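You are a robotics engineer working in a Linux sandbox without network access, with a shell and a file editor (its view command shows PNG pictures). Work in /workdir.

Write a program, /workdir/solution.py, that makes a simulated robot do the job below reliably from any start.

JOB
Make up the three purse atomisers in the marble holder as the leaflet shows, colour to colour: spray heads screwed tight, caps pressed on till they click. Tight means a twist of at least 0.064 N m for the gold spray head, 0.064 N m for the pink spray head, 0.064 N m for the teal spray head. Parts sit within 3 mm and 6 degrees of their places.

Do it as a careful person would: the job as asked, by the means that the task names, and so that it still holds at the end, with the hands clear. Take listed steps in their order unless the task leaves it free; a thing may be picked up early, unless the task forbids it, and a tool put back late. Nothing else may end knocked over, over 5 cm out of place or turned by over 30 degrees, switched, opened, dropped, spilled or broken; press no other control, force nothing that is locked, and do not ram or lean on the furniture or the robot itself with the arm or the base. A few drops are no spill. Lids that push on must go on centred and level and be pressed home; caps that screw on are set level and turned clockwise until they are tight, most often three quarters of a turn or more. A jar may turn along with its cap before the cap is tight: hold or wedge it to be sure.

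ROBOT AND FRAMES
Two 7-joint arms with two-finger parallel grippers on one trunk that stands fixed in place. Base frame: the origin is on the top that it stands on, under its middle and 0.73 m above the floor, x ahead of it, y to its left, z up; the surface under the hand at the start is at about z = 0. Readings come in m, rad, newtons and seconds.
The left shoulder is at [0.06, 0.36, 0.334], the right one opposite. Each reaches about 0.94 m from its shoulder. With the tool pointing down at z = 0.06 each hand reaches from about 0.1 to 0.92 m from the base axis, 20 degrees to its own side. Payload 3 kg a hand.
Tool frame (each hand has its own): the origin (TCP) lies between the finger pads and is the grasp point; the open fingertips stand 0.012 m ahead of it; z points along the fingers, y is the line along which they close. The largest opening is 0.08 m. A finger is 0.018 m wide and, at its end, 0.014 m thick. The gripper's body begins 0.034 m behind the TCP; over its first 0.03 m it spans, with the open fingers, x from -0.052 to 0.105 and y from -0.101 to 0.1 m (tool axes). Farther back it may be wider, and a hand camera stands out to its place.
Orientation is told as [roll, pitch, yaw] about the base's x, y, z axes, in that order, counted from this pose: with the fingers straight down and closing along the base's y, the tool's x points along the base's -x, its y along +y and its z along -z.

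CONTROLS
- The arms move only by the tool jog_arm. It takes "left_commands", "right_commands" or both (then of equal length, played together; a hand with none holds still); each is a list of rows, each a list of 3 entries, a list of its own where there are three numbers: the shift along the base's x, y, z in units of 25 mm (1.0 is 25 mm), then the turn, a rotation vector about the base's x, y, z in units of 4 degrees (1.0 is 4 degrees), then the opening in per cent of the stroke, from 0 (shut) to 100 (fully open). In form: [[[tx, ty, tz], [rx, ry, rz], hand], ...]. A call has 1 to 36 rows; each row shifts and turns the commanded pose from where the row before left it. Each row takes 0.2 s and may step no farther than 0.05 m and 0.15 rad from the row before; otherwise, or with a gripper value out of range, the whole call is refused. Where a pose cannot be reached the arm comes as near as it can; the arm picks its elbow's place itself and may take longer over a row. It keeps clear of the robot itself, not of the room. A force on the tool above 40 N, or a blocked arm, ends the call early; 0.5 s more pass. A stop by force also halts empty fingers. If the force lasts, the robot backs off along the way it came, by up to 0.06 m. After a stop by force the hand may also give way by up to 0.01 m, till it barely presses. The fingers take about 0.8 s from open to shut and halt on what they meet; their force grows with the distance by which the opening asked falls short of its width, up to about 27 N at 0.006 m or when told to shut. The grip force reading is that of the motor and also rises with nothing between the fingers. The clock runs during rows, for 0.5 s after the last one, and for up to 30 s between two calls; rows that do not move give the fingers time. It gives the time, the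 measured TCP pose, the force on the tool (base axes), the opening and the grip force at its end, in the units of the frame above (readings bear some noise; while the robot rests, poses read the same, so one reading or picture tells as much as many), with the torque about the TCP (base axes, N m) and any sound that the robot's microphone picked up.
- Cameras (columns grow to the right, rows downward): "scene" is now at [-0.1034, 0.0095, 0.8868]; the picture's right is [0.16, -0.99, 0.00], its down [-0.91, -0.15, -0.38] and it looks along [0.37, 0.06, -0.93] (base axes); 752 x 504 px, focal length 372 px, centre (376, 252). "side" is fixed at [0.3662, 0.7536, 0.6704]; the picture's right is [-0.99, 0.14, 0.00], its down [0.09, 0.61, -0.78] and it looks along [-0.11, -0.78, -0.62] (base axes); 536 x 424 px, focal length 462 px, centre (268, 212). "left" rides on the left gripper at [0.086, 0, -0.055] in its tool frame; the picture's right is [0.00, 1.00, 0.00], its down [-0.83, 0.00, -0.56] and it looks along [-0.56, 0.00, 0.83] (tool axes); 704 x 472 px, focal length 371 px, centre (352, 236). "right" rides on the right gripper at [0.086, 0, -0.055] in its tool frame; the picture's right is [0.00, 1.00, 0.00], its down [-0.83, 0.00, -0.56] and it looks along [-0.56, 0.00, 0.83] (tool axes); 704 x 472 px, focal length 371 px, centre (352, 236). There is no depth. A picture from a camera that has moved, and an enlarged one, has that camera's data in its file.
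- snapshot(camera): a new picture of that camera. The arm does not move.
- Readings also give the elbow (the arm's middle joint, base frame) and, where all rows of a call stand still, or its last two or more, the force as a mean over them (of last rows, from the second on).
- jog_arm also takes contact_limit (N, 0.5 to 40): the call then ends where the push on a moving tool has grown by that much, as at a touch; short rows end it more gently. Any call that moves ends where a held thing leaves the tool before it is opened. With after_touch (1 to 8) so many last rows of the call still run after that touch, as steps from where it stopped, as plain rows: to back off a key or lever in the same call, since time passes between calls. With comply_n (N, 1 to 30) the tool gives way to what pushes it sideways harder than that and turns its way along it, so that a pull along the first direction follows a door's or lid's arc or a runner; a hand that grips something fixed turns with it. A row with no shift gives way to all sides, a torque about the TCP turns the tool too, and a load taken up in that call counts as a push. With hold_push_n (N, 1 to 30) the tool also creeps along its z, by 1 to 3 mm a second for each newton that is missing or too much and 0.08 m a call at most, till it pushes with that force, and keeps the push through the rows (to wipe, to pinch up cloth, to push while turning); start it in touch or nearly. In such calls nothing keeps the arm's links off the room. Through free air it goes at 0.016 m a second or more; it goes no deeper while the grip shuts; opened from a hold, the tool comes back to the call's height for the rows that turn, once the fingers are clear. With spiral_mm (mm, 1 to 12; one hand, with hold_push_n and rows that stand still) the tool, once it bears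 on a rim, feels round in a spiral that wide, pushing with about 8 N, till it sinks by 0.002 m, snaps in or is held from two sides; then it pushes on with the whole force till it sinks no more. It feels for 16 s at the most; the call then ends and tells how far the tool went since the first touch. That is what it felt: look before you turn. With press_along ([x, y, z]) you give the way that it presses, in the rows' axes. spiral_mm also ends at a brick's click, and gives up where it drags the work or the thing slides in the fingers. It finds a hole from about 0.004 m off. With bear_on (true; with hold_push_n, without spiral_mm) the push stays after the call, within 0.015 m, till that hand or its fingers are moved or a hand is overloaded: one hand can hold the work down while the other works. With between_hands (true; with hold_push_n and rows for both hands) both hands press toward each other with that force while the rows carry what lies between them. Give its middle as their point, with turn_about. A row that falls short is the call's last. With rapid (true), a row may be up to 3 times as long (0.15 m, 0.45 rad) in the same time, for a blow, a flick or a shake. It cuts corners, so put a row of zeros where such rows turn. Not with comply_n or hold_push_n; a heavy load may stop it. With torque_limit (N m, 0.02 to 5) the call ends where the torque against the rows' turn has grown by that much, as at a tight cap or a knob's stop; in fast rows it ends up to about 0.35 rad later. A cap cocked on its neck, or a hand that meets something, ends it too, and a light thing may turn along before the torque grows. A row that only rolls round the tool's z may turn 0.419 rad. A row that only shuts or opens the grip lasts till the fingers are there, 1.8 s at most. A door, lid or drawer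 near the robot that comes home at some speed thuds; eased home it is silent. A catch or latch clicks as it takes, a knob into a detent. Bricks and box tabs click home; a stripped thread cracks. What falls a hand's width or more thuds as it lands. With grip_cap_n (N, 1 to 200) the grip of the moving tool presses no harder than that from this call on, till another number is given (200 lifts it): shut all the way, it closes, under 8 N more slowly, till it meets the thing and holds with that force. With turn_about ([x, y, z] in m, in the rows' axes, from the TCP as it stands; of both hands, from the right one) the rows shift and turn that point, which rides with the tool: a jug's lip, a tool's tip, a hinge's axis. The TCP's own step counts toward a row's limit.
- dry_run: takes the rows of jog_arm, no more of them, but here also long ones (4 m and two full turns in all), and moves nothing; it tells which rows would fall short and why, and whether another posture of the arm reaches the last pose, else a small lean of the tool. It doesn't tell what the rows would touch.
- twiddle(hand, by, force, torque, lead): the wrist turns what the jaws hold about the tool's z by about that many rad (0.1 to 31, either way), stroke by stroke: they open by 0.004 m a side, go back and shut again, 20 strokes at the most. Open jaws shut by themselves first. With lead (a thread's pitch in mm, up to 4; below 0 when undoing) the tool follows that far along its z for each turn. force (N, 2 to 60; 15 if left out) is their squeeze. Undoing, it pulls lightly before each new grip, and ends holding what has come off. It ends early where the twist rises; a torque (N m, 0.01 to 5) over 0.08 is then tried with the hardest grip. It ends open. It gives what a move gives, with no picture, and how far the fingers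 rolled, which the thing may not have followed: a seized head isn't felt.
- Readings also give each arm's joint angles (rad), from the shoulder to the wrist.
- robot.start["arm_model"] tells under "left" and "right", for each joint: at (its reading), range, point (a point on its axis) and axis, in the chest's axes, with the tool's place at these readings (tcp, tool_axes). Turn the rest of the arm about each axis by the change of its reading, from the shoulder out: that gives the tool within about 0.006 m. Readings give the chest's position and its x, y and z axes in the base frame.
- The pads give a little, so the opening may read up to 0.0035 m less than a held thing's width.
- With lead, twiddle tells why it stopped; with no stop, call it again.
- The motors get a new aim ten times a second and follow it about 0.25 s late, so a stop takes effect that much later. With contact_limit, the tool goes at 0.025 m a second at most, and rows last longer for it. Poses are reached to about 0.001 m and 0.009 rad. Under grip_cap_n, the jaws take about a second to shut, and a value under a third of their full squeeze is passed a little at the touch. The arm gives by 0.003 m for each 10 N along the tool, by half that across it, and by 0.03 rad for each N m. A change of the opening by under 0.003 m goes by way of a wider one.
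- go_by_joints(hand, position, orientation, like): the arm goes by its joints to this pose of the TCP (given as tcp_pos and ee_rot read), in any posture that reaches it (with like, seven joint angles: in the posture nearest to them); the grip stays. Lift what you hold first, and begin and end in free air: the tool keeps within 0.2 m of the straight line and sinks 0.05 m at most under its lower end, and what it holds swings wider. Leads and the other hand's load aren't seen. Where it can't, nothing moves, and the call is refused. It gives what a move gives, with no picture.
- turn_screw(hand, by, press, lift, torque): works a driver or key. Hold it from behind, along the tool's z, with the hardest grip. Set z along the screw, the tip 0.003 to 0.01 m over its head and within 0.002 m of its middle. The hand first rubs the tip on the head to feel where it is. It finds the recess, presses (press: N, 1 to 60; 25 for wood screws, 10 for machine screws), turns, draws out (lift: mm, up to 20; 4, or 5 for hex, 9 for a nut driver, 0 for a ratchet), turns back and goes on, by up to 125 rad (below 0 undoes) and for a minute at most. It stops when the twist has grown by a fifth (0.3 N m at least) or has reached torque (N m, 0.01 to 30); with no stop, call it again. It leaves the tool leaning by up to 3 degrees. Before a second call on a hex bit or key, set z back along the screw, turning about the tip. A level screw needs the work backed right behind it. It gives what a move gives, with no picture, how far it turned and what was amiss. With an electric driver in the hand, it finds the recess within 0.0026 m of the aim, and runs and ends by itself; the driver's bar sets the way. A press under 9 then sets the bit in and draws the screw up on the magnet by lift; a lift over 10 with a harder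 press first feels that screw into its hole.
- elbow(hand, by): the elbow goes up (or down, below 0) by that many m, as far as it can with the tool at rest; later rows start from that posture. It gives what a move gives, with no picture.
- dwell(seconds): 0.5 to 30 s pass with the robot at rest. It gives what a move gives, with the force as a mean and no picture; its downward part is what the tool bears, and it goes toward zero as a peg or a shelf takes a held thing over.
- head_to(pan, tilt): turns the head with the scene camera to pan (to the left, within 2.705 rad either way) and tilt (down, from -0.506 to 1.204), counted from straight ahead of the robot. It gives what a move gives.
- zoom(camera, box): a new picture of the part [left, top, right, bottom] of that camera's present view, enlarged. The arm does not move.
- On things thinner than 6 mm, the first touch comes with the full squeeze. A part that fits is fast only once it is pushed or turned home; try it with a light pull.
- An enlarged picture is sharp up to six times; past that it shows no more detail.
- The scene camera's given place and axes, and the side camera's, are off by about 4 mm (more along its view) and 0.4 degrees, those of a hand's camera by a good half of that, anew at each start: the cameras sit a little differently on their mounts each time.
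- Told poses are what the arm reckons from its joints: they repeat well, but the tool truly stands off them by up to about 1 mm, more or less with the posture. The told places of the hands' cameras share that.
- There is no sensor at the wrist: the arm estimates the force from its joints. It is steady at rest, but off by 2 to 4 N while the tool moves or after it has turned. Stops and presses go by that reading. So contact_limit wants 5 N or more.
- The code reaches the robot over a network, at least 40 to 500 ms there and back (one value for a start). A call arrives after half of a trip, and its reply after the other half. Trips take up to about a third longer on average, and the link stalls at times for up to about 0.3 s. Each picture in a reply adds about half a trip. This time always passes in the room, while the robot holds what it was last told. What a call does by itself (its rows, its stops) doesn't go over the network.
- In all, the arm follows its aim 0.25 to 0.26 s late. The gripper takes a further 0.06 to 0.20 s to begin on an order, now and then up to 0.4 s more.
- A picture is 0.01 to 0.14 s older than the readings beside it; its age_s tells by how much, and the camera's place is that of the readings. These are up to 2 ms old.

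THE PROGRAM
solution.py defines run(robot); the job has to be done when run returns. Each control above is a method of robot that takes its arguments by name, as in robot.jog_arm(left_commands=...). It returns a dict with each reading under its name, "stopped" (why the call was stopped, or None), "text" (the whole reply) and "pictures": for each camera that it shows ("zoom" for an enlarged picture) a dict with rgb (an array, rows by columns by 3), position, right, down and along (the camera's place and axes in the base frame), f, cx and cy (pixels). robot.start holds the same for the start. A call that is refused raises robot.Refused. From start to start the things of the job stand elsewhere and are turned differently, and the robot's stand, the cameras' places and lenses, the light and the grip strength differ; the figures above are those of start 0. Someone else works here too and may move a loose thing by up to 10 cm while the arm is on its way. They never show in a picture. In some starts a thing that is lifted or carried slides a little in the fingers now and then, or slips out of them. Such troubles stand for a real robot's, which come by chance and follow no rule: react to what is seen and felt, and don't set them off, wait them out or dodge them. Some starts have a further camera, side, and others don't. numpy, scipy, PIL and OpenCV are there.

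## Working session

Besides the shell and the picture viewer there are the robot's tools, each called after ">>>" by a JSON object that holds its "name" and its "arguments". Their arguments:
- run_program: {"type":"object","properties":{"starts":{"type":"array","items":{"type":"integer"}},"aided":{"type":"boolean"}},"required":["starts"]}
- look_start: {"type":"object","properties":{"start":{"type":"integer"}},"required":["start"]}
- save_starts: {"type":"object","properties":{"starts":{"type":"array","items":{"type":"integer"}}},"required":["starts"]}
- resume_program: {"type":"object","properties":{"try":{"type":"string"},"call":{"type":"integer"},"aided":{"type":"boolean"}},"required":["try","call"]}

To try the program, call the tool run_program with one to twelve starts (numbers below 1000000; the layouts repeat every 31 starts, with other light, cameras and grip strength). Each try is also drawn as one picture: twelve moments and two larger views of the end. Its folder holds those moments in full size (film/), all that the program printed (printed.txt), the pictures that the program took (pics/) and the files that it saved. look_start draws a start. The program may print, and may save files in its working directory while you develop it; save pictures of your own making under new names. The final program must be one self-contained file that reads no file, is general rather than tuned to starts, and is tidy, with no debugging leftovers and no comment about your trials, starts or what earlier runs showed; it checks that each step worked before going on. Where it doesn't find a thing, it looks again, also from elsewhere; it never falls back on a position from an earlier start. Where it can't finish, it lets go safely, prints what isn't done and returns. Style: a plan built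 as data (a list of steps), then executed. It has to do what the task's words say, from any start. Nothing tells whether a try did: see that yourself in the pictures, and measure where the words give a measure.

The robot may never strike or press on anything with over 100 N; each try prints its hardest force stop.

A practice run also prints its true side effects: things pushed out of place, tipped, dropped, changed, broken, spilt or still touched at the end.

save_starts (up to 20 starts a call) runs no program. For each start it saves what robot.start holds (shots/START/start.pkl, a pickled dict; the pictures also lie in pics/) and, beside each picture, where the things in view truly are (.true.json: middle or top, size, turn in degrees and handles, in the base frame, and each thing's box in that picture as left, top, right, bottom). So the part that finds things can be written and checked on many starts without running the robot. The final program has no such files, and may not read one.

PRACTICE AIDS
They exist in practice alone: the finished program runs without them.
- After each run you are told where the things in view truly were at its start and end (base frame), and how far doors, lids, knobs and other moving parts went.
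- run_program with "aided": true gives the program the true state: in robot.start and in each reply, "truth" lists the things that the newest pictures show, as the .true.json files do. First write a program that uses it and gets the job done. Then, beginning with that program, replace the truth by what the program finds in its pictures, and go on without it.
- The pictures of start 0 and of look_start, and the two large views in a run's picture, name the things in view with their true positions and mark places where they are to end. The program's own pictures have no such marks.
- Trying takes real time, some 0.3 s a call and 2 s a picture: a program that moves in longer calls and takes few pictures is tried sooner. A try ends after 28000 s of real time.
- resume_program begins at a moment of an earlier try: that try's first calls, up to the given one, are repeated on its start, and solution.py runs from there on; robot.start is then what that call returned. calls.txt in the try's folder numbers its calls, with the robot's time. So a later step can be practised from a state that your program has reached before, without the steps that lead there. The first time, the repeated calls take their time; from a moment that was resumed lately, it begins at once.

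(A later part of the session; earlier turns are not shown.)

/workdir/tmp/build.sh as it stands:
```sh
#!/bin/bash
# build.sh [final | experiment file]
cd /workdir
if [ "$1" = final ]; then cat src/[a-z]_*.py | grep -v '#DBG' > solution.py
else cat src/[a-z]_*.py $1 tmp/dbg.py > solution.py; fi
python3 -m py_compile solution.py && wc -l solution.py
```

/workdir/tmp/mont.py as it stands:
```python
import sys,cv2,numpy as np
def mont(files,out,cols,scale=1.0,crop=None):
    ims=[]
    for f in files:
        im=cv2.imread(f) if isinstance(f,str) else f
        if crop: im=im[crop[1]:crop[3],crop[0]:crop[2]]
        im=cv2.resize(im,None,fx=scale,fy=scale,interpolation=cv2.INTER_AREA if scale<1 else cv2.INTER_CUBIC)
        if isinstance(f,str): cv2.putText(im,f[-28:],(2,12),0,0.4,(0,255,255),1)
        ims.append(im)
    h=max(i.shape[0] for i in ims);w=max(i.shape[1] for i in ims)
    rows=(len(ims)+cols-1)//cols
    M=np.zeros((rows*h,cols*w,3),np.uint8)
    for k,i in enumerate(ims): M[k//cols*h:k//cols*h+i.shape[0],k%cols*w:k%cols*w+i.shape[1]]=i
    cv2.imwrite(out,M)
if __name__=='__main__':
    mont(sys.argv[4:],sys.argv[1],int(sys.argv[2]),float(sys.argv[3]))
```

>>> {"name": "run_program", "arguments": {"starts": [2003,2028,2060,2093,2126,2164,2197,2230,2262,2283,2303,2347]}}

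```text
start 2003: the program ran to its end; ended at 994 s after 421 calls; force stops 0; side effects: none; picture: runs/037_start2003/film.png
truly, at the start (base frame, m): marble holder middle [0.315, -0.006, 0.015], turned -12.0 degrees; gold atomiser case middle [0.378, 0.308, 0.035], turned -147.0 degrees; perfume refill middle [0.2, 0.304, 0.046], turned -87.0 degrees; pink atomiser case middle [0.223, 0.386, 0.035], turned 19.0 degrees; perfume refill middle [0.203, 0.248, 0.046], turned -87.0 degrees; teal atomiser case middle [0.364, 0.156, 0.035], turned -40.0 degrees; perfume refill middle [0.206, 0.192, 0.046], turned -87.0 degrees; gold spray head middle [0.039, -0.155, 0.013], turned -127.0 degrees; gold atomiser cap middle [0.152, -0.125, 0.019], turned 82.0 degrees; pink spray head middle [0.145, 0.016, 0.022], turned 47.0 degrees; pink atomiser cap middle [0.142, -0.253, 0.019], turned 147.0 degrees; teal spray head middle [0.099, -0.091, 0.022], turned -70.0 degrees; teal atomiser cap middle [0.214, -0.325, 0.019], turned -101.0 degrees; purse spray leaflet middle [0.555, 0.082, 0.133], turned -90.0 degrees; refill board middle [0.243, 0.25, 0.008], turned -87.0 degrees; cap board middle [0.26, -0.185, 0.006], turned -90.0 degrees
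truly, at the end (base frame, m): marble holder middle [0.315, -0.006, 0.015], turned -12.0 degrees; gold atomiser case middle [0.256, 0.015, 0.043], turned 169.0 degrees; perfume refill middle [0.377, -0.011, 0.054], turned -49.0 degrees; pink atomiser case middle [0.317, 0.002, 0.043], turned 79.0 degrees; perfume refill middle [0.318, 0.002, 0.054], turned -50.0 degrees; teal atomiser case middle [0.377, -0.011, 0.043], turned -11.0 degrees; perfume refill middle [0.256, 0.016, 0.054], turned -62.0 degrees; gold spray head middle [0.256, 0.015, 0.09], turned -154.0 degrees; gold atomiser cap middle [0.256, 0.015, 0.099], turned -146.0 degrees; pink spray head middle [0.317, 0.002, 0.09], turned 155.0 degrees; pink atomiser cap middle [0.317, 0.002, 0.099], turned 108.0 degrees; teal spray head middle [0.377, -0.011, 0.09], turned 157.0 degrees; teal atomiser cap middle [0.377, -0.011, 0.099], turned -173.0 degrees
All three atomisers are made up.

start 2028: the program ran to its end; ended at 861 s after 378 calls; force stops 0; side effects: none; picture: runs/037_start2028/film.png
truly, at the start (base frame, m): marble holder middle [0.311, -0.002, 0.015], turned -84.0 degrees; gold atomiser case middle [0.209, 0.348, 0.035], turned 167.0 degrees; perfume refill middle [0.315, 0.282, 0.046], turned -92.0 degrees; pink atomiser case middle [0.361, 0.33, 0.035], turned -37.0 degrees; perfume refill middle [0.313, 0.226, 0.046], turned -92.0 degrees; teal atomiser case middle [0.206, 0.06, 0.035], turned -169.0 degrees; perfume refill middle [0.311, 0.17, 0.046], turned -92.0 degrees; gold spray head middle [0.171, -0.138, 0.022], turned -160.0 degrees; gold atomiser cap middle [0.421, 0.0, 0.019], turned -78.0 degrees; pink spray head middle [0.407, -0.104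, 0.022], turned -39.0 degrees; pink atomiser cap middle [0.442, -0.211, 0.019], turned 108.0 degrees; teal spray head middle [0.266, -0.342, 0.022], turned -15.0 degrees; teal atomiser cap middle [0.19, -0.072, 0.019], turned 49.0 degrees; purse spray leaflet middle [0.601, 0.037, 0.133], turned -90.0 degrees; refill board middle [0.353, 0.225, 0.008], turned -92.0 degrees; cap board middle [0.31, -0.235, 0.006], turned -90.0 degrees
truly, at the end (base frame, m): marble holder middle [0.311, -0.002, 0.015], turned -84.0 degrees; gold atomiser case middle [0.313, 0.061, 0.043], turned 96.0 degrees; perfume refill middle [0.326, -0.062, 0.054], turned -71.0 degrees; pink atomiser case middle [0.319, -0.001, 0.043], turned 6.0 degrees; perfume refill middle [0.319, -0.001, 0.054], turned -116.0 degrees; teal atomiser case middle [0.325, -0.063, 0.043], turned -84.0 degrees; perfume refill middle [0.314, 0.061, 0.054], turned -100.0 degrees; gold spray head middle [0.313, 0.061, 0.09], turned -34.0 degrees; gold atomiser cap middle [0.313, 0.061, 0.099], turned -134.0 degrees; pink spray head middle [0.319, -0.001, 0.09], turned 84.0 degrees; pink atomiser cap middle [0.319, -0.001, 0.099], turned -139.0 degrees; teal spray head middle [0.325, -0.063, 0.09], turned 154.0 degrees; teal atomiser cap middle [0.325, -0.063, 0.099], turned 147.0 degrees
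All three atomisers are made up.

start 2060: the program ran to its end; ended at 1082 s after 400 calls; force stops 0; side effects: none; picture: runs/037_start2060/film.png
truly, at the start (base frame, m): marble holder middle [0.362, -0.004, 0.015], turned -85.0 degrees; gold atomiser case middle [0.422, 0.337, 0.035], turned -93.0 degrees; perfume refill middle [0.249, 0.276, 0.046], turned -85.0 degrees; pink atomiser case middle [0.424, 0.245, 0.035], turned 180.0 degrees; perfume refill middle [0.254, 0.22, 0.046], turned -85.0 degrees; teal atomiser case middle [0.174, 0.06, 0.035], turned -92.0 degrees; perfume refill middle [0.258, 0.164, 0.046], turned -85.0 degrees; gold spray head middle [0.159, -0.258, 0.022], turned 148.0 degrees; gold atomiser cap middle [0.449, -0.027, 0.019], turned 125.0 degrees; pink spray head middle [0.19, -0.132, 0.022], turned 117.0 degrees; pink atomiser cap middle [0.309, -0.361, 0.019], turned 35.0 degrees; teal spray head middle [0.178, -0.065, 0.022], turned -87.0 degrees; teal atomiser cap middle [0.391, -0.364, 0.019], turned -95.0 degrees; purse spray leaflet middle [0.6, -0.059, 0.133], turned -92.0 degrees; cap board middle [0.329, -0.227, 0.006], turned -85.0 degrees
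truly, at the end (base frame, m): marble holder middle [0.362, -0.004, 0.015], turned -85.0 degrees; gold atomiser case middle [0.365, 0.059, 0.043], turned 6.0 degrees; perfume refill middle [0.376, -0.066, 0.054], turned -147.0 degrees; pink atomiser case middle [0.371, -0.004, 0.043], turned 96.0 degrees; perfume refill middle [0.371, -0.004, 0.054], turned -108.0 degrees; teal atomiser case middle [0.376, -0.065, 0.043], turned -173.0 degrees; perfume refill middle [0.365, 0.059, 0.054], turned -79.0 degrees; gold spray head middle [0.365, 0.059, 0.09], turned -116.0 degrees; gold atomiser cap middle [0.365, 0.059, 0.099], turned 103.0 degrees; pink spray head middle [0.371, -0.004, 0.09], turned -83.0 degrees; pink atomiser cap middle [0.371, -0.004, 0.099], turned 88.0 degrees; teal spray head middle [0.376, -0.065, 0.09], turned 140.0 degrees; teal atomiser cap middle [0.376, -0.065, 0.099], turned 3.0 degrees
All three atomisers are made up.

start 2093: the program ran to its end; ended at 971 s after 399 calls; force stops 0; side effects: none; picture: runs/037_start2093/film.png
truly, at the start (base frame, m): marble holder middle [0.359, 0.015, 0.015], turned -173.0 degrees; gold atomiser case middle [0.406, -0.08, 0.035], turned 10.0 degrees; perfume refill middle [0.245, 0.277, 0.046], turned -79.0 degrees; pink atomiser case middle [0.337, 0.342, 0.035], turned 12.0 degrees; perfume refill middle [0.256, 0.222, 0.046], turned -79.0 degrees; teal atomiser case middle [0.418, 0.206, 0.035], turned 44.0 degrees; perfume refill middle [0.267, 0.167, 0.046], turned -79.0 degrees; gold spray head middle [0.303, -0.097, 0.022], turned -18.0 degrees; gold atomiser cap middle [0.159, -0.013, 0.019], turned 147.0 degrees; pink spray head middle [0.48, -0.274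, 0.022], turned 70.0 degrees; pink atomiser cap middle [0.135, -0.087, 0.019], turned 144.0 degrees; teal spray head middle [0.407, -0.142, 0.022], turned -151.0 degrees; teal atomiser cap middle [0.181, -0.25, 0.019], turned 81.0 degrees; purse spray leaflet middle [0.608, 0.038, 0.133], turned -86.0 degrees; refill board middle [0.295, 0.23, 0.008], turned -79.0 degrees; cap board middle [0.284, -0.232, 0.006], turned -89.0 degrees
truly, at the end (base frame, m): marble holder middle [0.359, 0.015, 0.015], turned -173.0 degrees; gold atomiser case middle [0.422, 0.014, 0.043], turned -83.0 degrees; perfume refill middle [0.298, 0.0, 0.054], turned -171.0 degrees; pink atomiser case middle [0.36, 0.007, 0.043], turned -173.0 degrees; perfume refill middle [0.36, 0.008, 0.054], turned 3.0 degrees; teal atomiser case middle [0.298, 0.0, 0.043], turned 7.0 degrees; perfume refill middle [0.421, 0.014, 0.054], turned 18.0 degrees; gold spray head middle [0.422, 0.014, 0.09], turned -86.0 degrees; gold atomiser cap middle [0.422, 0.014, 0.099], turned -24.0 degrees; pink spray head middle [0.36, 0.007, 0.09], turned 157.0 degrees; pink atomiser cap middle [0.36, 0.007, 0.099], turned 60.0 degrees; teal spray head middle [0.298, 0.0, 0.09], turned 62.0 degrees; teal atomiser cap middle [0.298, 0.0, 0.099], turned 56.0 degrees
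All three atomisers are made up.

start 2126: the program ran to its end; ended at 3208 s after 1643 calls; force stops 2, the hardest at 51 N; side effects: pa cap gold on the floor; picture: runs/037_start2126/film.png
truly, at the start (base frame, m): marble holder middle [0.273, -0.002, 0.015], turned 1.0 degrees; gold atomiser case middle [0.333, 0.351, 0.035], turned -139.0 degrees; perfume refill middle [0.321, 0.301, 0.046], turned -110.0 degrees; pink atomiser case middle [0.191, 0.304, 0.035], turned -54.0 degrees; perfume refill middle [0.302, 0.249, 0.046], turned -110.0 degrees; teal atomiser case middle [0.465, 0.299, 0.035], turned -34.0 degrees; perfume refill middle [0.283, 0.196, 0.046], turned -110.0 degrees; gold spray head middle [0.182, -0.162, 0.022], turned 172.0 degrees; gold atomiser cap middle [0.3, -0.378, 0.019], turned -124.0 degrees; pink spray head middle [0.427, 0.043, 0.022], turned -169.0 degrees; pink atomiser cap middle [0.168, -0.262, 0.019], turned -173.0 degrees; teal spray head middle [0.427, -0.044, 0.022], turned -18.0 degrees; teal atomiser cap middle [0.241, -0.107, 0.019], turned -134.0 degrees; purse spray leaflet middle [0.613, -0.041, 0.133], turned -93.0 degrees; refill board middle [0.34, 0.235, 0.008], turned -110.0 degrees; cap board middle [0.31, -0.235, 0.006], turned -90.0 degrees
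truly, at the end (base frame, m): marble holder middle [0.273, -0.002, 0.015], turned 1.0 degrees; gold atomiser case middle [0.211, 0.005, 0.043], turned -88.0 degrees; perfume refill middle [0.336, 0.006, 0.054], turned -41.0 degrees; pink atomiser case middle [0.273, 0.006, 0.043], turned 2.0 degrees; perfume refill middle [0.274, 0.005, 0.054], turned -2.0 degrees; teal atomiser case middle [0.335, 0.006, 0.043], turned -179.0 degrees; perfume refill middle [0.211, 0.005, 0.054], turned -50.0 degrees; gold spray head middle [0.211, 0.005, 0.09], turned -170.0 degrees; gold atomiser cap middle [0.365, -0.75, -0.715], turned 15.0 degrees; pink spray head middle [0.273, 0.006, 0.09], turned -151.0 degrees; pink atomiser cap middle [0.273, 0.006, 0.099], turned 126.0 degrees; teal spray head middle [0.335, 0.006, 0.09], turned -63.0 degrees; teal atomiser cap middle [0.335, 0.006, 0.099], turned 112.0 degrees
Not done: fit the cap of the gold atomiser (the cap is not to be seen).
Not done: press the gold cap till it clicks (an earlier step failed).

start 2164: the program ran to its end; ended at 949 s after 384 calls; force stops 0; side effects: none; picture: runs/037_start2164/film.png
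truly, at the start (base frame, m): marble holder middle [0.331, -0.024, 0.015], turned -86.0 degrees; gold atomiser case middle [0.42, 0.291, 0.035], turned 9.0 degrees; perfume refill middle [0.235, 0.25, 0.046], turned -83.0 degrees; pink atomiser case middle [0.435, -0.081, 0.035], turned -170.0 degrees; perfume refill middle [0.242, 0.194, 0.046], turned -83.0 degrees; teal atomiser case middle [0.24, 0.333, 0.035], turned -155.0 degrees; perfume refill middle [0.248, 0.138, 0.046], turned -83.0 degrees; gold spray head middle [0.406, -0.389, 0.022], turned -75.0 degrees; gold atomiser cap middle [0.229, -0.078, 0.019], turned -155.0 degrees; pink spray head middle [0.418, 0.047, 0.022], turned 112.0 degrees; pink atomiser cap middle [0.433, -0.295, 0.019], turned -57.0 degrees; teal spray head middle [0.148, -0.033, 0.022], turned -120.0 degrees; teal atomiser cap middle [0.139, -0.206, 0.019], turned 125.0 degrees; purse spray leaflet middle [0.594, -0.117, 0.133], turned -89.0 degrees; cap board middle [0.309, -0.236, 0.006], turned -91.0 degrees; refill board middle [0.282, 0.199, 0.008], turned -83.0 degrees
truly, at the end (base frame, m): marble holder middle [0.332, -0.024, 0.015], turned -86.0 degrees; gold atomiser case middle [0.335, 0.038, 0.043], turned -175.0 degrees; perfume refill middle [0.344, -0.086, 0.054], turned -73.0 degrees; pink atomiser case middle [0.339, -0.023, 0.043], turned -85.0 degrees; perfume refill middle [0.34, -0.023, 0.054], turned -91.0 degrees; teal atomiser case middle [0.344, -0.085, 0.043], turned 96.0 degrees; perfume refill middle [0.335, 0.039, 0.054], turned -87.0 degrees; gold spray head middle [0.335, 0.038, 0.09], turned -145.0 degrees; gold atomiser cap middle [0.335, 0.038, 0.099], turned -144.0 degrees; pink spray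 head middle [0.339, -0.023, 0.09], turned 144.0 degrees; pink atomiser cap middle [0.339, -0.023, 0.099], turned -123.0 degrees; teal spray head middle [0.344, -0.085, 0.09], turned 169.0 degrees; teal atomiser cap middle [0.344, -0.085, 0.099], turned 148.0 degrees
All three atomisers are made up.

start 2197: the program ran to its end; ended at 1000 s after 376 calls; force stops 0; side effects: none; picture: runs/037_start2197/film.png
truly, at the start (base frame, m): marble holder middle [0.329, 0.041, 0.015], turned -19.0 degrees; gold atomiser case middle [0.352, -0.08, 0.035], turned -7.0 degrees; perfume refill middle [0.268, 0.282, 0.046], turned -87.0 degrees; pink atomiser case middle [0.172, 0.134, 0.035], turned 174.0 degrees; perfume refill middle [0.271, 0.226, 0.046], turned -87.0 degrees; teal atomiser case middle [0.434, 0.291, 0.035], turned 119.0 degrees; perfume refill middle [0.273, 0.17, 0.046], turned -87.0 degrees; gold spray head middle [0.214, -0.343, 0.022], turned -150.0 degrees; gold atomiser cap middle [0.45, -0.091, 0.019], turned -133.0 degrees; pink spray head middle [0.164, -0.185, 0.022], turned 74.0 degrees; pink atomiser cap middle [0.295, -0.132, 0.019], turned 119.0 degrees; teal spray head middle [0.199, -0.108, 0.022], turned -91.0 degrees; teal atomiser cap middle [0.45, -0.331, 0.019], turned 76.0 degrees; purse spray leaflet middle [0.601, -0.069, 0.133], turned -90.0 degrees; refill board middle [0.311, 0.228, 0.008], turned -87.0 degrees; cap board middle [0.31, -0.235, 0.006], turned -90.0 degrees
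truly, at the end (base frame, m): marble holder middle [0.329, 0.041, 0.015], turned -19.0 degrees; gold atomiser case middle [0.273, 0.068, 0.043], turned 71.0 degrees; perfume refill middle [0.391, 0.028, 0.054], turned -109.0 degrees; pink atomiser case middle [0.332, 0.048, 0.043], turned -17.0 degrees; perfume refill middle [0.332, 0.049, 0.054], turned 146.0 degrees; teal atomiser case middle [0.39, 0.028, 0.043], turned -107.0 degrees; perfume refill middle [0.272, 0.068, 0.054], turned -46.0 degrees; gold spray head middle [0.273, 0.068, 0.09], turned -36.0 degrees; gold atomiser cap middle [0.273, 0.068, 0.099], turned 38.0 degrees; pink spray head middle [0.332, 0.048, 0.09], turned -62.0 degrees; pink atomiser cap middle [0.332, 0.048, 0.099], turned -170.0 degrees; teal spray head middle [0.39, 0.028, 0.09], turned 100.0 degrees; teal atomiser cap middle [0.39, 0.028, 0.099], turned 68.0 degrees
All three atomisers are made up.

start 2230: the program ran to its end; ended at 954 s after 375 calls; force stops 0; side effects: none; picture: runs/037_start2230/film.png
truly, at the start (base frame, m): marble holder middle [0.28, -0.009, 0.015], turned -90.0 degrees; gold atomiser case middle [0.189, 0.247, 0.035], turned -179.0 degrees; perfume refill middle [0.345, 0.301, 0.046], turned -88.0 degrees; pink atomiser case middle [0.184, 0.075, 0.035], turned -7.0 degrees; perfume refill middle [0.347, 0.245, 0.046], turned -88.0 degrees; teal atomiser case middle [0.363, 0.055, 0.035], turned 172.0 degrees; perfume refill middle [0.348, 0.189, 0.046], turned -88.0 degrees; gold spray head middle [0.136, -0.232, 0.022], turned -132.0 degrees; gold atomiser cap middle [0.437, 0.051, 0.019], turned -17.0 degrees; pink spray head middle [0.11, -0.116, 0.022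], turned -71.0 degrees; pink atomiser cap middle [0.339, -0.381, 0.019], turned -82.0 degrees; teal spray head middle [0.421, -0.045, 0.022], turned 9.0 degrees; teal atomiser cap middle [0.445, -0.346, 0.019], turned -67.0 degrees; purse spray leaflet middle [0.617, -0.054, 0.133], turned -91.0 degrees; cap board middle [0.31, -0.235, 0.006], turned -90.0 degrees; refill board middle [0.387, 0.246, 0.008], turned -88.0 degrees
truly, at the end (base frame, m): marble holder middle [0.28, -0.009, 0.015], turned -90.0 degrees; gold atomiser case middle [0.288, 0.053, 0.043], turned -179.0 degrees; perfume refill middle [0.288, -0.07, 0.054], turned -54.0 degrees; pink atomiser case middle [0.289, -0.009, 0.043], turned 91.0 degrees; perfume refill middle [0.289, -0.009, 0.054], turned -117.0 degrees; teal atomiser case middle [0.288, -0.071, 0.043], turned 91.0 degrees; perfume refill middle [0.288, 0.053, 0.054], turned -87.0 degrees; gold spray head middle [0.288, 0.053, 0.09], turned -59.0 degrees; gold atomiser cap middle [0.288, 0.053, 0.099], turned -15.0 degrees; pink spray head middle [0.289, -0.009, 0.09], turned -162.0 degrees; pink atomiser cap middle [0.289, -0.009, 0.099], turned -6.0 degrees; teal spray head middle [0.288, -0.071, 0.09], turned -66.0 degrees; teal atomiser cap middle [0.288, -0.071, 0.099], turned 69.0 degrees
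All three atomisers are made up.

start 2262: the program ran to its end; ended at 957 s after 392 calls; force stops 0; side effects: none; picture: runs/037_start2262/film.png
truly, at the start (base frame, m): marble holder middle [0.297, 0.013, 0.015], turned 3.0 degrees; gold atomiser case middle [0.165, 0.069, 0.035], turned -6.0 degrees; perfume refill middle [0.17, 0.271, 0.046], turned -90.0 degrees; pink atomiser case middle [0.305, 0.108, 0.035], turned -11.0 degrees; perfume refill middle [0.17, 0.215, 0.046], turned -90.0 degrees; teal atomiser case middle [0.313, 0.326, 0.035], turned -117.0 degrees; perfume refill middle [0.17, 0.159, 0.046], turned -90.0 degrees; gold spray head middle [0.243, -0.371, 0.022], turned 57.0 degrees; gold atomiser cap middle [0.06, -0.177, 0.019], turned -140.0 degrees; pink spray head middle [0.137, -0.024, 0.022], turned 22.0 degrees; pink atomiser cap middle [0.335, -0.326, 0.019], turned 110.0 degrees; teal spray head middle [0.371, -0.227, 0.022], turned 12.0 degrees; teal atomiser cap middle [0.27, -0.096, 0.019], turned -36.0 degrees; purse spray leaflet middle [0.51, -0.01, 0.133], turned -90.0 degrees; cap board middle [0.21, -0.235, 0.006], turned -90.0 degrees; refill board middle [0.21, 0.215, 0.008], turned -90.0 degrees
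truly, at the end (base frame, m): marble holder middle [0.297, 0.013, 0.015], turned 3.0 degrees; gold atomiser case middle [0.235, 0.018, 0.043], turned 94.0 degrees; perfume refill middle [0.359, 0.024, 0.054], turned 2.0 degrees; pink atomiser case middle [0.296, 0.021, 0.043], turned -86.0 degrees; perfume refill middle [0.297, 0.02, 0.054], turned -174.0 degrees; teal atomiser case middle [0.359, 0.023, 0.043], turned -177.0 degrees; perfume refill middle [0.235, 0.017, 0.054], turned -10.0 degrees; gold spray head middle [0.235, 0.018, 0.09], turned 163.0 degrees; gold atomiser cap middle [0.235, 0.018, 0.099], turned 154.0 degrees; pink spray head middle [0.296, 0.021, 0.09], turned 52.0 degrees; pink atomiser cap middle [0.296, 0.021, 0.099], turned 135.0 degrees; teal spray head middle [0.359, 0.023, 0.09], turned 72.0 degrees; teal atomiser cap middle [0.359, 0.023, 0.099], turned 13.0 degrees
All three atomisers are made up.

start 2283: the program ran to its end; ended at 1057 s after 426 calls; force stops 0; side effects: none; picture: runs/037_start2283/film.png
truly, at the start (base frame, m): marble holder middle [0.332, 0.002, 0.015], turned -90.0 degrees; gold atomiser case middle [0.184, 0.118, 0.014], turned -96.0 degrees; perfume refill middle [0.252, 0.277, 0.046], turned -76.0 degrees; pink atomiser case middle [0.256, 0.328, 0.035], turned 138.0 degrees; perfume refill middle [0.265, 0.222, 0.046], turned -76.0 degrees; teal atomiser case middle [0.428, 0.027, 0.035], turned 19.0 degrees; perfume refill middle [0.278, 0.168, 0.046], turned -76.0 degrees; gold spray head middle [0.448, -0.389, 0.022], turned -141.0 degrees; gold atomiser cap middle [0.346, -0.379, 0.019], turned -87.0 degrees; pink spray head middle [0.437, -0.295, 0.022],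 turned 103.0 degrees; pink atomiser cap middle [0.261, -0.399, 0.019], turned -15.0 degrees; teal spray head middle [0.165, -0.063, 0.022], turned 111.0 degrees; teal atomiser cap middle [0.232, -0.082, 0.019], turned -44.0 degrees; purse spray leaflet middle [0.612, -0.074, 0.133], turned -93.0 degrees; refill board middle [0.304, 0.232, 0.008], turned -76.0 degrees; cap board middle [0.305, -0.244, 0.006], turned -92.0 degrees
truly, at the end (base frame, m): marble holder middle [0.332, 0.002, 0.015], turned -90.0 degrees; gold atomiser case middle [0.34, 0.064, 0.043], turned 91.0 degrees; perfume refill middle [0.341, -0.06, 0.054], turned -71.0 degrees; pink atomiser case middle [0.34, 0.002, 0.043], turned 1.0 degrees; perfume refill middle [0.34, 0.002, 0.054], turned -88.0 degrees; teal atomiser case middle [0.341, -0.061, 0.043], turned 91.0 degrees; perfume refill middle [0.34, 0.064, 0.054], turned -62.0 degrees; gold spray head middle [0.34, 0.064, 0.09], turned -171.0 degrees; gold atomiser cap middle [0.34, 0.064, 0.099], turned -103.0 degrees; pink spray head middle [0.34, 0.002, 0.09], turned 14.0 degrees; pink atomiser cap middle [0.34, 0.002, 0.099], turned -77.0 degrees; teal spray head middle [0.341, -0.061, 0.09], turned -6.0 degrees; teal atomiser cap middle [0.341, -0.061, 0.099], turned 88.0 degrees
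All three atomisers are made up.

start 2303: the program ran to its end; ended at 1119 s after 444 calls; force stops 0; side effects: none; picture: runs/037_start2303/film.png
truly, at the start (base frame, m): marble holder middle [0.364, -0.013, 0.015], turned -94.0 degrees; gold atomiser case middle [0.132, 0.001, 0.035], turned -52.0 degrees; perfume refill middle [0.242, 0.262, 0.046], turned -84.0 degrees; pink atomiser case middle [0.183, -0.107, 0.035], turned 79.0 degrees; perfume refill middle [0.248, 0.206, 0.046], turned -84.0 degrees; teal atomiser case middle [0.148, 0.234, 0.035], turned 179.0 degrees; perfume refill middle [0.253, 0.15, 0.046], turned -84.0 degrees; gold spray head middle [0.305, -0.414, 0.022], turned -59.0 degrees; gold atomiser cap middle [0.368, -0.349, 0.019], turned 20.0 degrees; pink spray head middle [0.247, 0.035, 0.022], turned 47.0 degrees; pink atomiser cap middle [0.274, -0.106, 0.019], turned -41.0 degrees; teal spray head middle [0.226, -0.384, 0.022], turned 52.0 degrees; teal atomiser cap middle [0.515, -0.224, 0.015], turned -149.0 degrees; purse spray leaflet middle [0.56, 0.035, 0.133], turned -88.0 degrees; refill board middle [0.288, 0.21, 0.008], turned -84.0 degrees; cap board middle [0.26, -0.235, 0.006], turned -90.0 degrees
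truly, at the end (base frame, m): marble holder middle [0.364, -0.013, 0.015], turned -94.0 degrees; gold atomiser case middle [0.376, 0.048, 0.043], turned -93.0 degrees; perfume refill middle [0.368, -0.077, 0.054], turned -134.0 degrees; pink atomiser case middle [0.372, -0.014, 0.043], turned 87.0 degrees; perfume refill middle [0.372, -0.013, 0.054], turned -129.0 degrees; teal atomiser case middle [0.368, -0.076, 0.043], turned 176.0 degrees; perfume refill middle [0.375, 0.048, 0.054], turned -100.0 degrees; gold spray head middle [0.376, 0.048, 0.09], turned 10.0 degrees; gold atomiser cap middle [0.376, 0.048, 0.099], turned -29.0 degrees; pink spray head middle [0.372, -0.014, 0.09], turned 73.0 degrees; pink atomiser cap middle [0.372, -0.014, 0.099], turned -87.0 degrees; teal spray head middle [0.368, -0.076, 0.09], turned 168.0 degrees; teal atomiser cap middle [0.368, -0.076, 0.099], turned -172.0 degrees
All three atomisers are made up.

start 2347: the program ran to its end; ended at 1324 s after 513 calls; force stops 0; side effects: none; picture: runs/037_start2347/film.png
truly, at the start (base frame, m): marble holder middle [0.27, 0.04, 0.015], turned -90.0 degrees; gold atomiser case middle [0.23, 0.386, 0.035], turned 135.0 degrees; perfume refill middle [0.22, 0.32, 0.046], turned -90.0 degrees; pink atomiser case middle [0.183, -0.073, 0.035], turned 57.0 degrees; perfume refill middle [0.22, 0.264, 0.046], turned -90.0 degrees; teal atomiser case middle [0.163, 0.255, 0.026], turned 0.0 degrees; perfume refill middle [0.219, 0.208, 0.046], turned -90.0 degrees; gold spray head middle [0.383, -0.28, 0.022], turned -170.0 degrees; gold atomiser cap middle [0.359, -0.039, 0.019], turned -132.0 degrees; pink spray head middle [0.114, 0.056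, 0.022], turned -143.0 degrees; pink atomiser cap middle [0.186, 0.02, 0.019], turned -8.0 degrees; teal spray head middle [0.262, -0.341, 0.022], turned 76.0 degrees; teal atomiser cap middle [0.125, -0.078, 0.019], turned -1.0 degrees; purse spray leaflet middle [0.504, 0.017, 0.133], turned -89.0 degrees; refill board middle [0.26, 0.264, 0.008], turned -90.0 degrees; cap board middle [0.26, -0.185, 0.006], turned -90.0 degrees
truly, at the end (base frame, m): marble holder middle [0.27, 0.04, 0.015], turned -90.0 degrees; gold atomiser case middle [0.278, 0.102, 0.043], turned -179.0 degrees; perfume refill middle [0.278, 0.103, 0.054], turned -77.0 degrees; pink atomiser case middle [0.278, 0.04, 0.043], turned -180.0 degrees; perfume refill middle [0.279, -0.021, 0.054], turned 134.0 degrees; teal atomiser case middle [0.278, -0.022, 0.043], turned 90.0 degrees; perfume refill middle [0.279, 0.041, 0.054], turned 59.0 degrees; gold spray head middle [0.278, 0.102, 0.09], turned 128.0 degrees; gold atomiser cap middle [0.278, 0.102, 0.099], turned -144.0 degrees; pink spray head middle [0.278, 0.04, 0.09], turned -165.0 degrees; pink atomiser cap middle [0.278, 0.04, 0.099], turned 98.0 degrees; teal spray head middle [0.278, -0.022, 0.09], turned -13.0 degrees; teal atomiser cap middle [0.278, -0.022, 0.099], turned -12.0 degrees
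All three atomisers are made up.
```

```bash
cd /workdir; D=runs/037_start2126; wc -l $D/calls.txt; awk 'NF>4' $D/calls.txt | head; sed -n 290,345p $D/calls.txt | awk '{printf "%s:%s:%s ", $1,$2,substr($4,1,4)}'; echo; ls $D/film; ls $D/pics | wc -l; cat tmp/hz.py
```

```text
1642 runs/037_start2126/calls.txt
290:536.0:jog_ 291:537.5:jog_ 292:539.0:jog_ 293:541.9:jog_ 294:549.5:twid 295:557.4:twid 296:570.7:twid 297:591.4:twid 298:605.1:twid 299:625.2:twid 300:643.5:twid 301:645.0:jog_ 302:645.2:zoom 303:647.3:jog_ 304:649.9:go_b 305:652.6:go_b 306:655.1:go_b 307:657.5:go_b 308:657.7:dry_ 309:659.4:jog_ 310:659.6:zoom 311:661.3:jog_ 312:662.8:jog_ 313:668.3:jog_ 314:669.8:jog_ 315:673.0:jog_ 316:678.0:go_b 317:678.2:dry_ 318:680.1:jog_ 319:680.3:zoom 320:682.0:jog_ 321:683.5:jog_ 322:685.0:jog_ 323:685.2:zoom 324:686.9:jog_ 325:688.4:jog_ 326:689.8:jog_ 327:693.2:jog_ 328:694.5:jog_ 329:696.0:jog_ 330:696.2:zoom 331:698.1:jog_ 332:699.7:go_b 333:699.9:dry_ 334:701.1:dwel 335:701.3:zoom 336:703.0:jog_ 337:705.9:jog_ 338:721.0:twid 339:734.7:twid 340:755.3:twid 341:768.9:twid 342:788.2:twid 343:809.2:twid 344:827.0:twid 345:828.5:jog_ 
00_0s.png
01_50s.png
02_137s.png
03_229s.png
04_459s.png
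05_735s.png
06_1042s.png
07_1290s.png
08_1850s.png
09_2277s.png
10_2949s.png
11_3208s.png
1038
# hand zoom pictures of a run, with call numbers
import json,glob,sys,numpy as np
d=sys.argv[1];calls=[l.split() for l in open(d+'/calls.txt') if l.split()[-1] in('zoom','snapshot')]
fs=sorted(glob.glob(d+'/pics/*.json'),key=lambda f:int(f.split('/')[-1].split('_')[0]));fs=[f for f in fs if not f.split('/')[-1].startswith('000')]
print(len(calls),len(fs),file=sys.stderr)
for c,f in zip(calls,fs):
    j=json.load(open(f))
    if j['position'][2]<.6: print(c[0],f.split('/')[-1][:-5],np.round(j['position'],2).tolist(),np.round(j['along'],1).tolist())
```

View /workdir/runs/037_start2126/film.png

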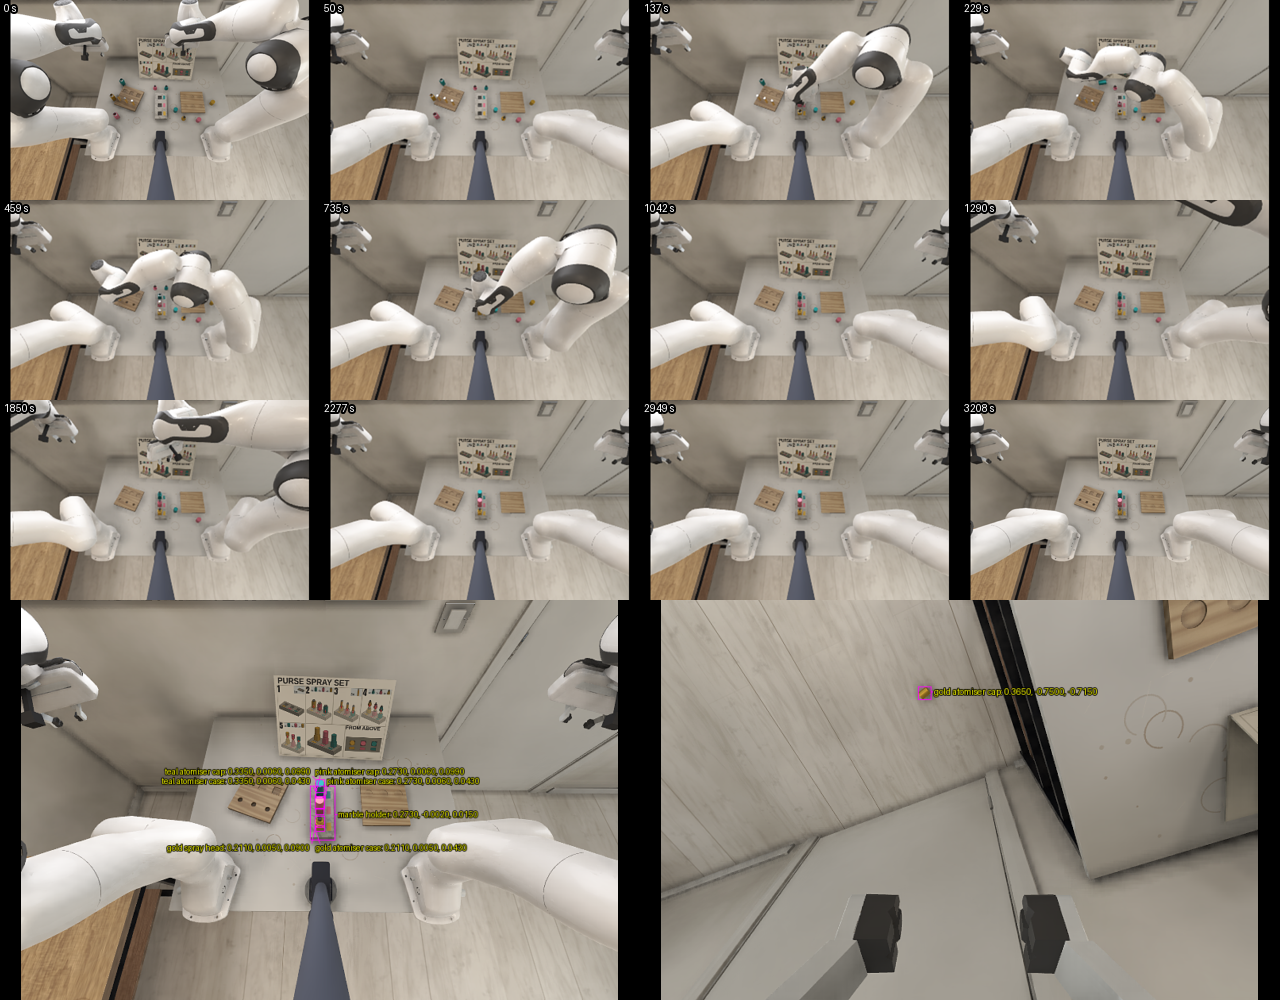

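```bash
cd /workdir; D=runs/037_start2126; sed -n 346,470p $D/calls.txt | awk '{printf "%s:%s:%s ", $1,$2,substr($4,1,2)}'; echo; python3 tmp/hz.py $D | awk '$1>360 && $1<470'
```

```text
346:828.6:zo 347:830.7:jo 348:832.2:go 349:832.4:dr 350:834.1:jo 351:834.3:zo 352:836.0:jo 353:841.5:jo 354:843.0:jo 355:846.2:jo 356:850.0:go 357:850.2:dr 358:852.1:jo 359:852.3:zo 360:854.0:jo 361:854.1:zo 362:855.8:jo 363:859.2:jo 364:860.5:jo 365:862.0:jo 366:862.2:zo 367:864.1:jo 368:866.8:go 369:867.0:dr 370:868.2:dw 371:868.4:zo 372:870.1:jo 373:871.6:jo 374:874.5:jo 375:882.1:tw 376:890.0:tw 377:898.0:tw 378:918.5:tw 379:938.9:tw 380:959.9:tw 381:977.7:tw 382:979.2:jo 383:979.4:zo 384:981.2:jo 385:984.0:go 386:985.6:go 387:988.8:go 388:991.7:go 389:992.8:go 390:992.9:dr 391:995.2:jo 392:995.4:zo 393:997.0:jo 394:998.5:jo 395:1000.0:jo 396:1005.5:jo 397:1006.8:jo 398:1010.0:jo 399:1011.3:jo 400:1014.2:go 401:1016.4:go 402:1019.7:go 403:1021.3:go 404:1021.5:zo 405:1021.8:zo 406:1022.1:zo 407:1022.5:zo 408:1027.1:go 409:1028.7:go 410:1028.9:zo 411:1029.3:zo 412:1029.6:zo 413:1029.9:zo 414:1030.2:zo 415:1030.5:zo 416:1030.8:zo 417:1031.1:zo 418:1031.4:zo 419:1037.0:go 420:1037.2:dr 421:1037.4:zo 422:1042.4:go 423:1045.7:go 424:1045.9:dr 425:1046.1:zo 426:1050.4:go 427:1051.6:go 428:1054.6:go 429:1056.4:go 430:1056.6:dr 431:1056.8:zo 432:1060.3:go 433:1061.9:go 434:1064.7:go 435:1066.2:go 436:1066.4:dr 437:1066.6:zo 438:1068.1:go 439:1070.9:go 440:1073.0:go 441:1074.1:go 442:1075.8:go 443:1079.3:go 444:1081.4:go 445:1081.6:dr 446:1081.8:zo 447:1089.4:go 448:1092.2:go 449:1094.5:go 450:1095.6:go 451:1098.6:go 452:1100.8:go 453:1101.0:dr 454:1102.5:jo 455:1102.8:zo 456:1106.3:go 457:1107.4:jo 458:1111.0:go 459:1111.2:zo 460:1111.5:zo 461:1111.8:zo 462:1112.1:zo 463:1116.0:go 464:1117.7:go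 465:1117.9:zo 466:1118.2:zo 467:1118.5:zo 468:1118.8:zo 469:1119.1:zo 470:1119.4:zo 
361 411_zoom [0.41, -0.04, 0.18] [-0.5, 0.3, -0.8]
366 416_zoom [0.41, -0.04, 0.19] [-0.5, 0.3, -0.8]
371 421_zoom [0.4, 0.07, 0.2] [-0.4, -0.4, -0.8]
383 435_zoom [0.26, 0.04, 0.19] [0.5, -0.2, -0.8]
392 445_zoom [0.37, -0.42, 0.2] [-0.5, 0.3, -0.8]
421 474_zoom [0.44, 0.05, 0.27] [-0.5, -0.2, -0.8]
425 479_zoom [0.37, -0.07, 0.27] [-0.3, -0.5, -0.8]
431 485_zoom [0.37, 0.07, 0.27] [-0.3, 0.5, -0.8]
437 491_zoom [0.33, -0.24, 0.27] [-0.1, -0.6, -0.8]
446 500_zoom [0.33, 0.24, 0.28] [-0.1, 0.6, -0.8]
455 510_zoom [0.1, 0.61, 0.15] [0.1, -0.9, -0.3]515 515
```

```bash
cd /workdir; D=runs/037_start2126; python3 tmp/hz.py $D 2>/dev/null| awk '$1>440' | awk -F'[][]' '{split($2,a,","); if (a[3]<0.25 || a[2]>0.5 || a[2]<-0.5) print}'; sed -n '/^def find_parts/,$p' src/d_find.py; python3 tmp/mont.py tmp/a.png 2 0.6 $D/pics/500_zoom.png $D/pics/510_zoom.png
```

```text
455 510_zoom [0.1, 0.61, 0.15] [0.1, -0.9, -0.3]
932 997_zoom [0.24, -0.19, 0.17] [-0.6, -0.6, -0.6]
942 1008_zoom [0.37, -0.02, 0.18] [-0.8, 0.2, -0.6]
946 1012_zoom [0.37, -0.02, 0.16] [-0.8, 0.2, -0.6]
954 1020_zoom [0.37, -0.02, 0.17] [-0.8, 0.2, -0.6]
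959 1025_zoom [0.28, -0.18, 0.2] [-0.3, 0.5, -0.8]
969 1035_zoom [0.25, 0.01, 0.21] [0.6, -0.0, -0.8]
971 1037_zoom [0.25, 0.01, 0.2] [0.6, -0.0, -0.8]
977 1043_zoom [0.25, 0.0, 0.19] [0.6, -0.0, -0.8]
1056 1123_zoom [0.48, -0.52, 0.27] [0.1, 0.6, -0.8]
1062 1129_zoom [0.43, 0.25, 0.22] [0.3, 0.5, -0.8]
1141 1210_zoom [0.48, -0.52, 0.27] [0.1, 0.6, -0.8]
1149 1219_zoom [0.39, 0.29, 0.22] [0.4, 0.4, -0.8]
1551 1625_zoom [0.48, -0.52, 0.27] [0.1, 0.6, -0.8]
1556 1630_zoom [0.39, 0.29, 0.22] [0.4, 0.4, -0.8]
1633 1708_zoom [0.48, -0.52, 0.27] [0.1, 0.6, -0.8]
1638 1713_zoom [0.39, 0.29, 0.22] [0.4, 0.4, -0.8]
def find_parts(view, maps, wanted, known, supports):
    """The wanted parts, given as (kind, colour), that show beside the known things."""
    open_pixels = ~covered(view, known, 6)
    found = []
    for colour in COLOURS:
        kinds = sorted({(kind, own) for kind, own in wanted if (own or "gold") == colour}, key=str)
        left = cv2.morphologyEx((maps[colour] * open_pixels).astype(np.uint8), cv2.MORPH_OPEN, np.ones((5, 5)))
        for _ in range(14 if kinds else 0):
            count, blobs, stats, middles = cv2.connectedComponentsWithStats(left)
            largest = 1 + stats[1:, 4].argmax() if count > 1 else 0
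            if not largest or stats[largest, 4] < (view.scale * 9 * MM) ** 2:
                break
            part, merit = None, 0
            if in_work_area(view.point_at(middles[largest], 0.02)):
                reach = int(stats[largest, 2:4].max() / 2)
                part, merit = explain_blob(view, maps, middles[largest], reach, kinds, supports)
            taken = covered(view, [part], 4) if merit > 0.35 else None
            if taken is not None and left[taken].mean() > 0.2:
                found.append((merit, part))
                left[taken] = 0
                maps = {paint: np.where(taken, 0.4 * where, where) for paint, where in maps.items()}
            else:
                left[blobs == largest] = 0
    parts, missing = [], list(wanted)
    for merit, part in sorted(found, key=lambda pair: -pair[0]):
        part.merit = merit  #DBG
        if (part.kind, part.colour) in missing:
            missing.remove((part.kind, part.colour))
            parts.append(part)
            part.view = view
            if part.kind == "cap":
                set_cap_way(part, view)
        else: print("extra", part.kind, part.colour, merit, part.middle)  #DBG
    return parts
```

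View /workdir/tmp/a.png

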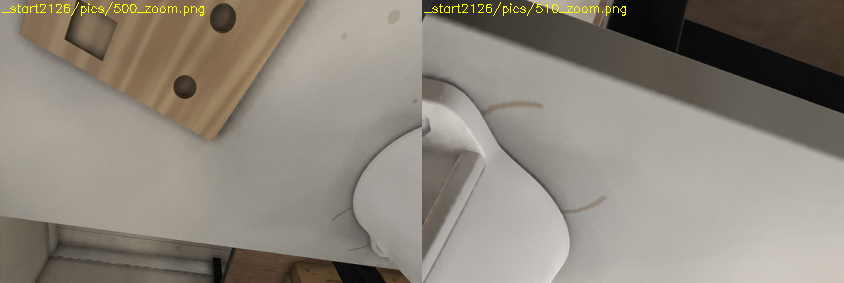

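```bash
cd /workdir; sed -n 1,62p src/d_find.py; sed -n '/^def rest_at/,/^def facing/p' src/d_find.py | tail -n +13; cat > tmp/x26.py <<'E'

def run(robot):
    print("!", robot.start["text"][-600:].replace("\n", " | "))
E
tmp/build.sh tmp/x26.py
```

```text
# ---------------------------------------------------------------- finding things in a picture

TINTS = {"gold": (41, 17, 0.35, 2), "pink": (-13, 22, 0.2, 2), "teal": (180, 30, 0.25, 2),
         "wood": (33, 14, 0.16, 0.35)}       # hue, its tolerance, least and most saturation
LEAFLET_SPOTS = {"pink": [(-22, 83), (-22, 103), (-22, 63), (127, 67), (-47, 199), (-149, 84)],
                 "gold": [(-54, 115), (-54, 75), (85, 67), (-69, 207), (-170, 92)],
                 "teal": [(12, 91), (12, 51), (170, 67), (-25, 190), (-127, 76)]}
RESTING_TILTS = {"case": (0, 68, 90, 180), "refill": (0, 75, 90), "head": (0, 101), "cap": (0, 65, 90)}
TABLE_TILTS = {"case": (0, 90, 180), "refill": (0, 90), "head": (0, 101), "cap": (0, 90, 180)}
REFILL_HOLE = 4 * MM        # height of the floor of the holes in the refills' board
LEANING = (6 * MM, 6 * MM, 4 * MM, 0.3 * DEG, 6 * DEG, 12 * DEG)
STANDING = (6 * MM, 6 * MM, 4 * MM, 0.3 * DEG, 0.3 * DEG, 10 * DEG)
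FLAT = (6 * MM, 6 * MM, 0.15 * MM, 0.1 * DEG, 0.1 * DEG, 5 * DEG)


def in_work_area(point):
    return (point[..., 0] > -0.12) & (point[..., 0] < 0.72) & (np.abs(point[..., 1]) < 0.55)


def paint_maps(view):
    """For each paint, where the picture shows it (1) and where not (0)."""
    first, second, light = cv2.split(view.tones)
    tint, hue = cv2.cartToPolar(first, second, angleInDegrees=True)
    maps = {paint: (np.abs((hue - own + 180) % 360 - 180) < within) & (tint > least) & (tint < most)
            for paint, (own, within, least, most) in TINTS.items()}
    coarse = np.clip(light[::4, ::4] * 40, 0, 255).astype(np.uint8)
    ground = cv2.resize(cv2.medianBlur(coarse, 41), light.shape[::-1]) / 40
    maps["black"] = (light < ground - 0.4) & (tint < 0.25)
    maps["hollow"] = light < ground - 0.3
    glitter = cv2.blur(np.abs(light - cv2.blur(light, (5, 5))), (5, 5))
    maps["silver"] = (tint < 0.17) * np.where((glitter > 0.025) | (light > ground + 0.2), 1, 0.45)
    maps["amber"] = maps["gold"]
    return {paint: where.astype(np.float32) for paint, where in maps.items()}


def paint_over(image, view, thing, value, origin=(0, 0)):
    """Fills the thing's pieces, the farthest first; value(piece) gives each one's filling."""
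    seen = inverse(view.pose) @ thing.pose
    eye = inverse(seen)[:3, 3]
    top_first = eye[2] < thing.solids[0].corners[:, 2].max()
    for piece in thing.solids[::-1] if top_first else thing.shape:
        corners = carry(seen, piece.corners)
        if corners[:, 2].min() > 0.02:
            hull = cv2.convexHull(np.round((view.flatten(corners) - origin) * 8).astype(np.int32))
            cv2.fillConvexPoly(image, hull, value(piece), shift=3)


def covered(view, things, margin):
    """The pixels that show one of the things, or lie within a margin (px) of them."""
    mask = np.zeros(view.rgb.shape[:2], np.uint8)
    for thing in things:
        paint_over(mask, view, thing, lambda piece: 1)
    return cv2.dilate(mask, np.ones((2 * margin + 1,) * 2, np.uint8)) > 0


def match_pattern(view, pattern):
    """The pose on the table at which a pattern, given as (map, points) pairs, scores best."""
    maps = [cv2.GaussianBlur(where, (0, 0), view.scale * 2.7 * MM) for where, _ in pattern]
    anchor = pattern[0][1][0]

    def poses_at(guesses):
        poses = np.tile(np.eye(4), (len(guesses), 1, 1))

def evidence(view, maps, part, reach):
    """How many pixels speak for the part, less those against it, for shifts up to reach (px)."""
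    flat = view.pixels(carry(part.pose, part.corners))
    origin = np.floor(flat.min(axis=0))
    size = (flat.max(axis=0) - origin).astype(int) + 2
    numbers = {piece.paint: number for number, piece in enumerate(part.solids, 1) if piece.paint}
    drawn = np.zeros(size[::-1], np.uint8)
    paint_over(drawn, view, part, lambda piece: numbers.get(piece.paint, 0), origin)
    total = 0
    for paint, number in numbers.items():
        window = cv2.getRectSubPix(maps[paint], tuple(map(int, size + 2 * reach)), tuple(origin + (size - 1) / 2))
        total = total + cv2.matchTemplate(2 * window - 1, (drawn == number).astype(np.float32), cv2.TM_CCORR)
    return total, np.count_nonzero(drawn)


def refit(part, views, others, reach=4 * MM):
    """Refines the pose of a resting part; gives the share of its outline matched in the first view."""
    standing = abs(part.pose[2, 2]) > np.cos(4 * DEG)
    frame = shift(part.middle) @ turn(0, 0, heading(part.pose[:, 2]))
    part.pose, shares = fit_pose(part.shape, part.pose, views, frame, STANDING if standing else LEANING, reach, others)
    return shares[0]


def pin_down(part, view, others):
    """Fits a part that seems to rest on the table anew, with the tilt and the height that follow.

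    Gives the share of its outline that is matched then.
    """
    lean = min(TABLE_TILTS[part.kind], key=lambda lean: abs(lean * DEG - tilt(part.pose)))
    pose = turn(0, 0, heading(part.pose[:, 2 if lean % 180 else 0])) @ turn(0, lean * DEG, 0)
    floor = REFILL_HOLE if part.kind == "refill" and lean == 0 else 0
    middle = carry(pose, part.own_middle)
    height = floor + middle[2] - carry(pose, part.corners)[:, 2].min()
    if abs(lean * DEG - tilt(part.pose)) > 7 * DEG or abs(height - part.middle[2]) > 4.5 * MM:
        return 0.0
    spins = [pose @ turn(0, 0, spin * DEG) for spin in range(0, 360, 90)]
    pose = min(spins, key=lambda spin: length(turn_between(spin, part.pose)))
    place = view.point_at(view.pixels(part.middle), height)
    part.pose, shares = fit_pose(part.shape, shift(place - middle) @ pose, [view], shift(place), FLAT, 2 * MM, others)
    return shares[0]


def facing(part, view):
1903 solution.py
```

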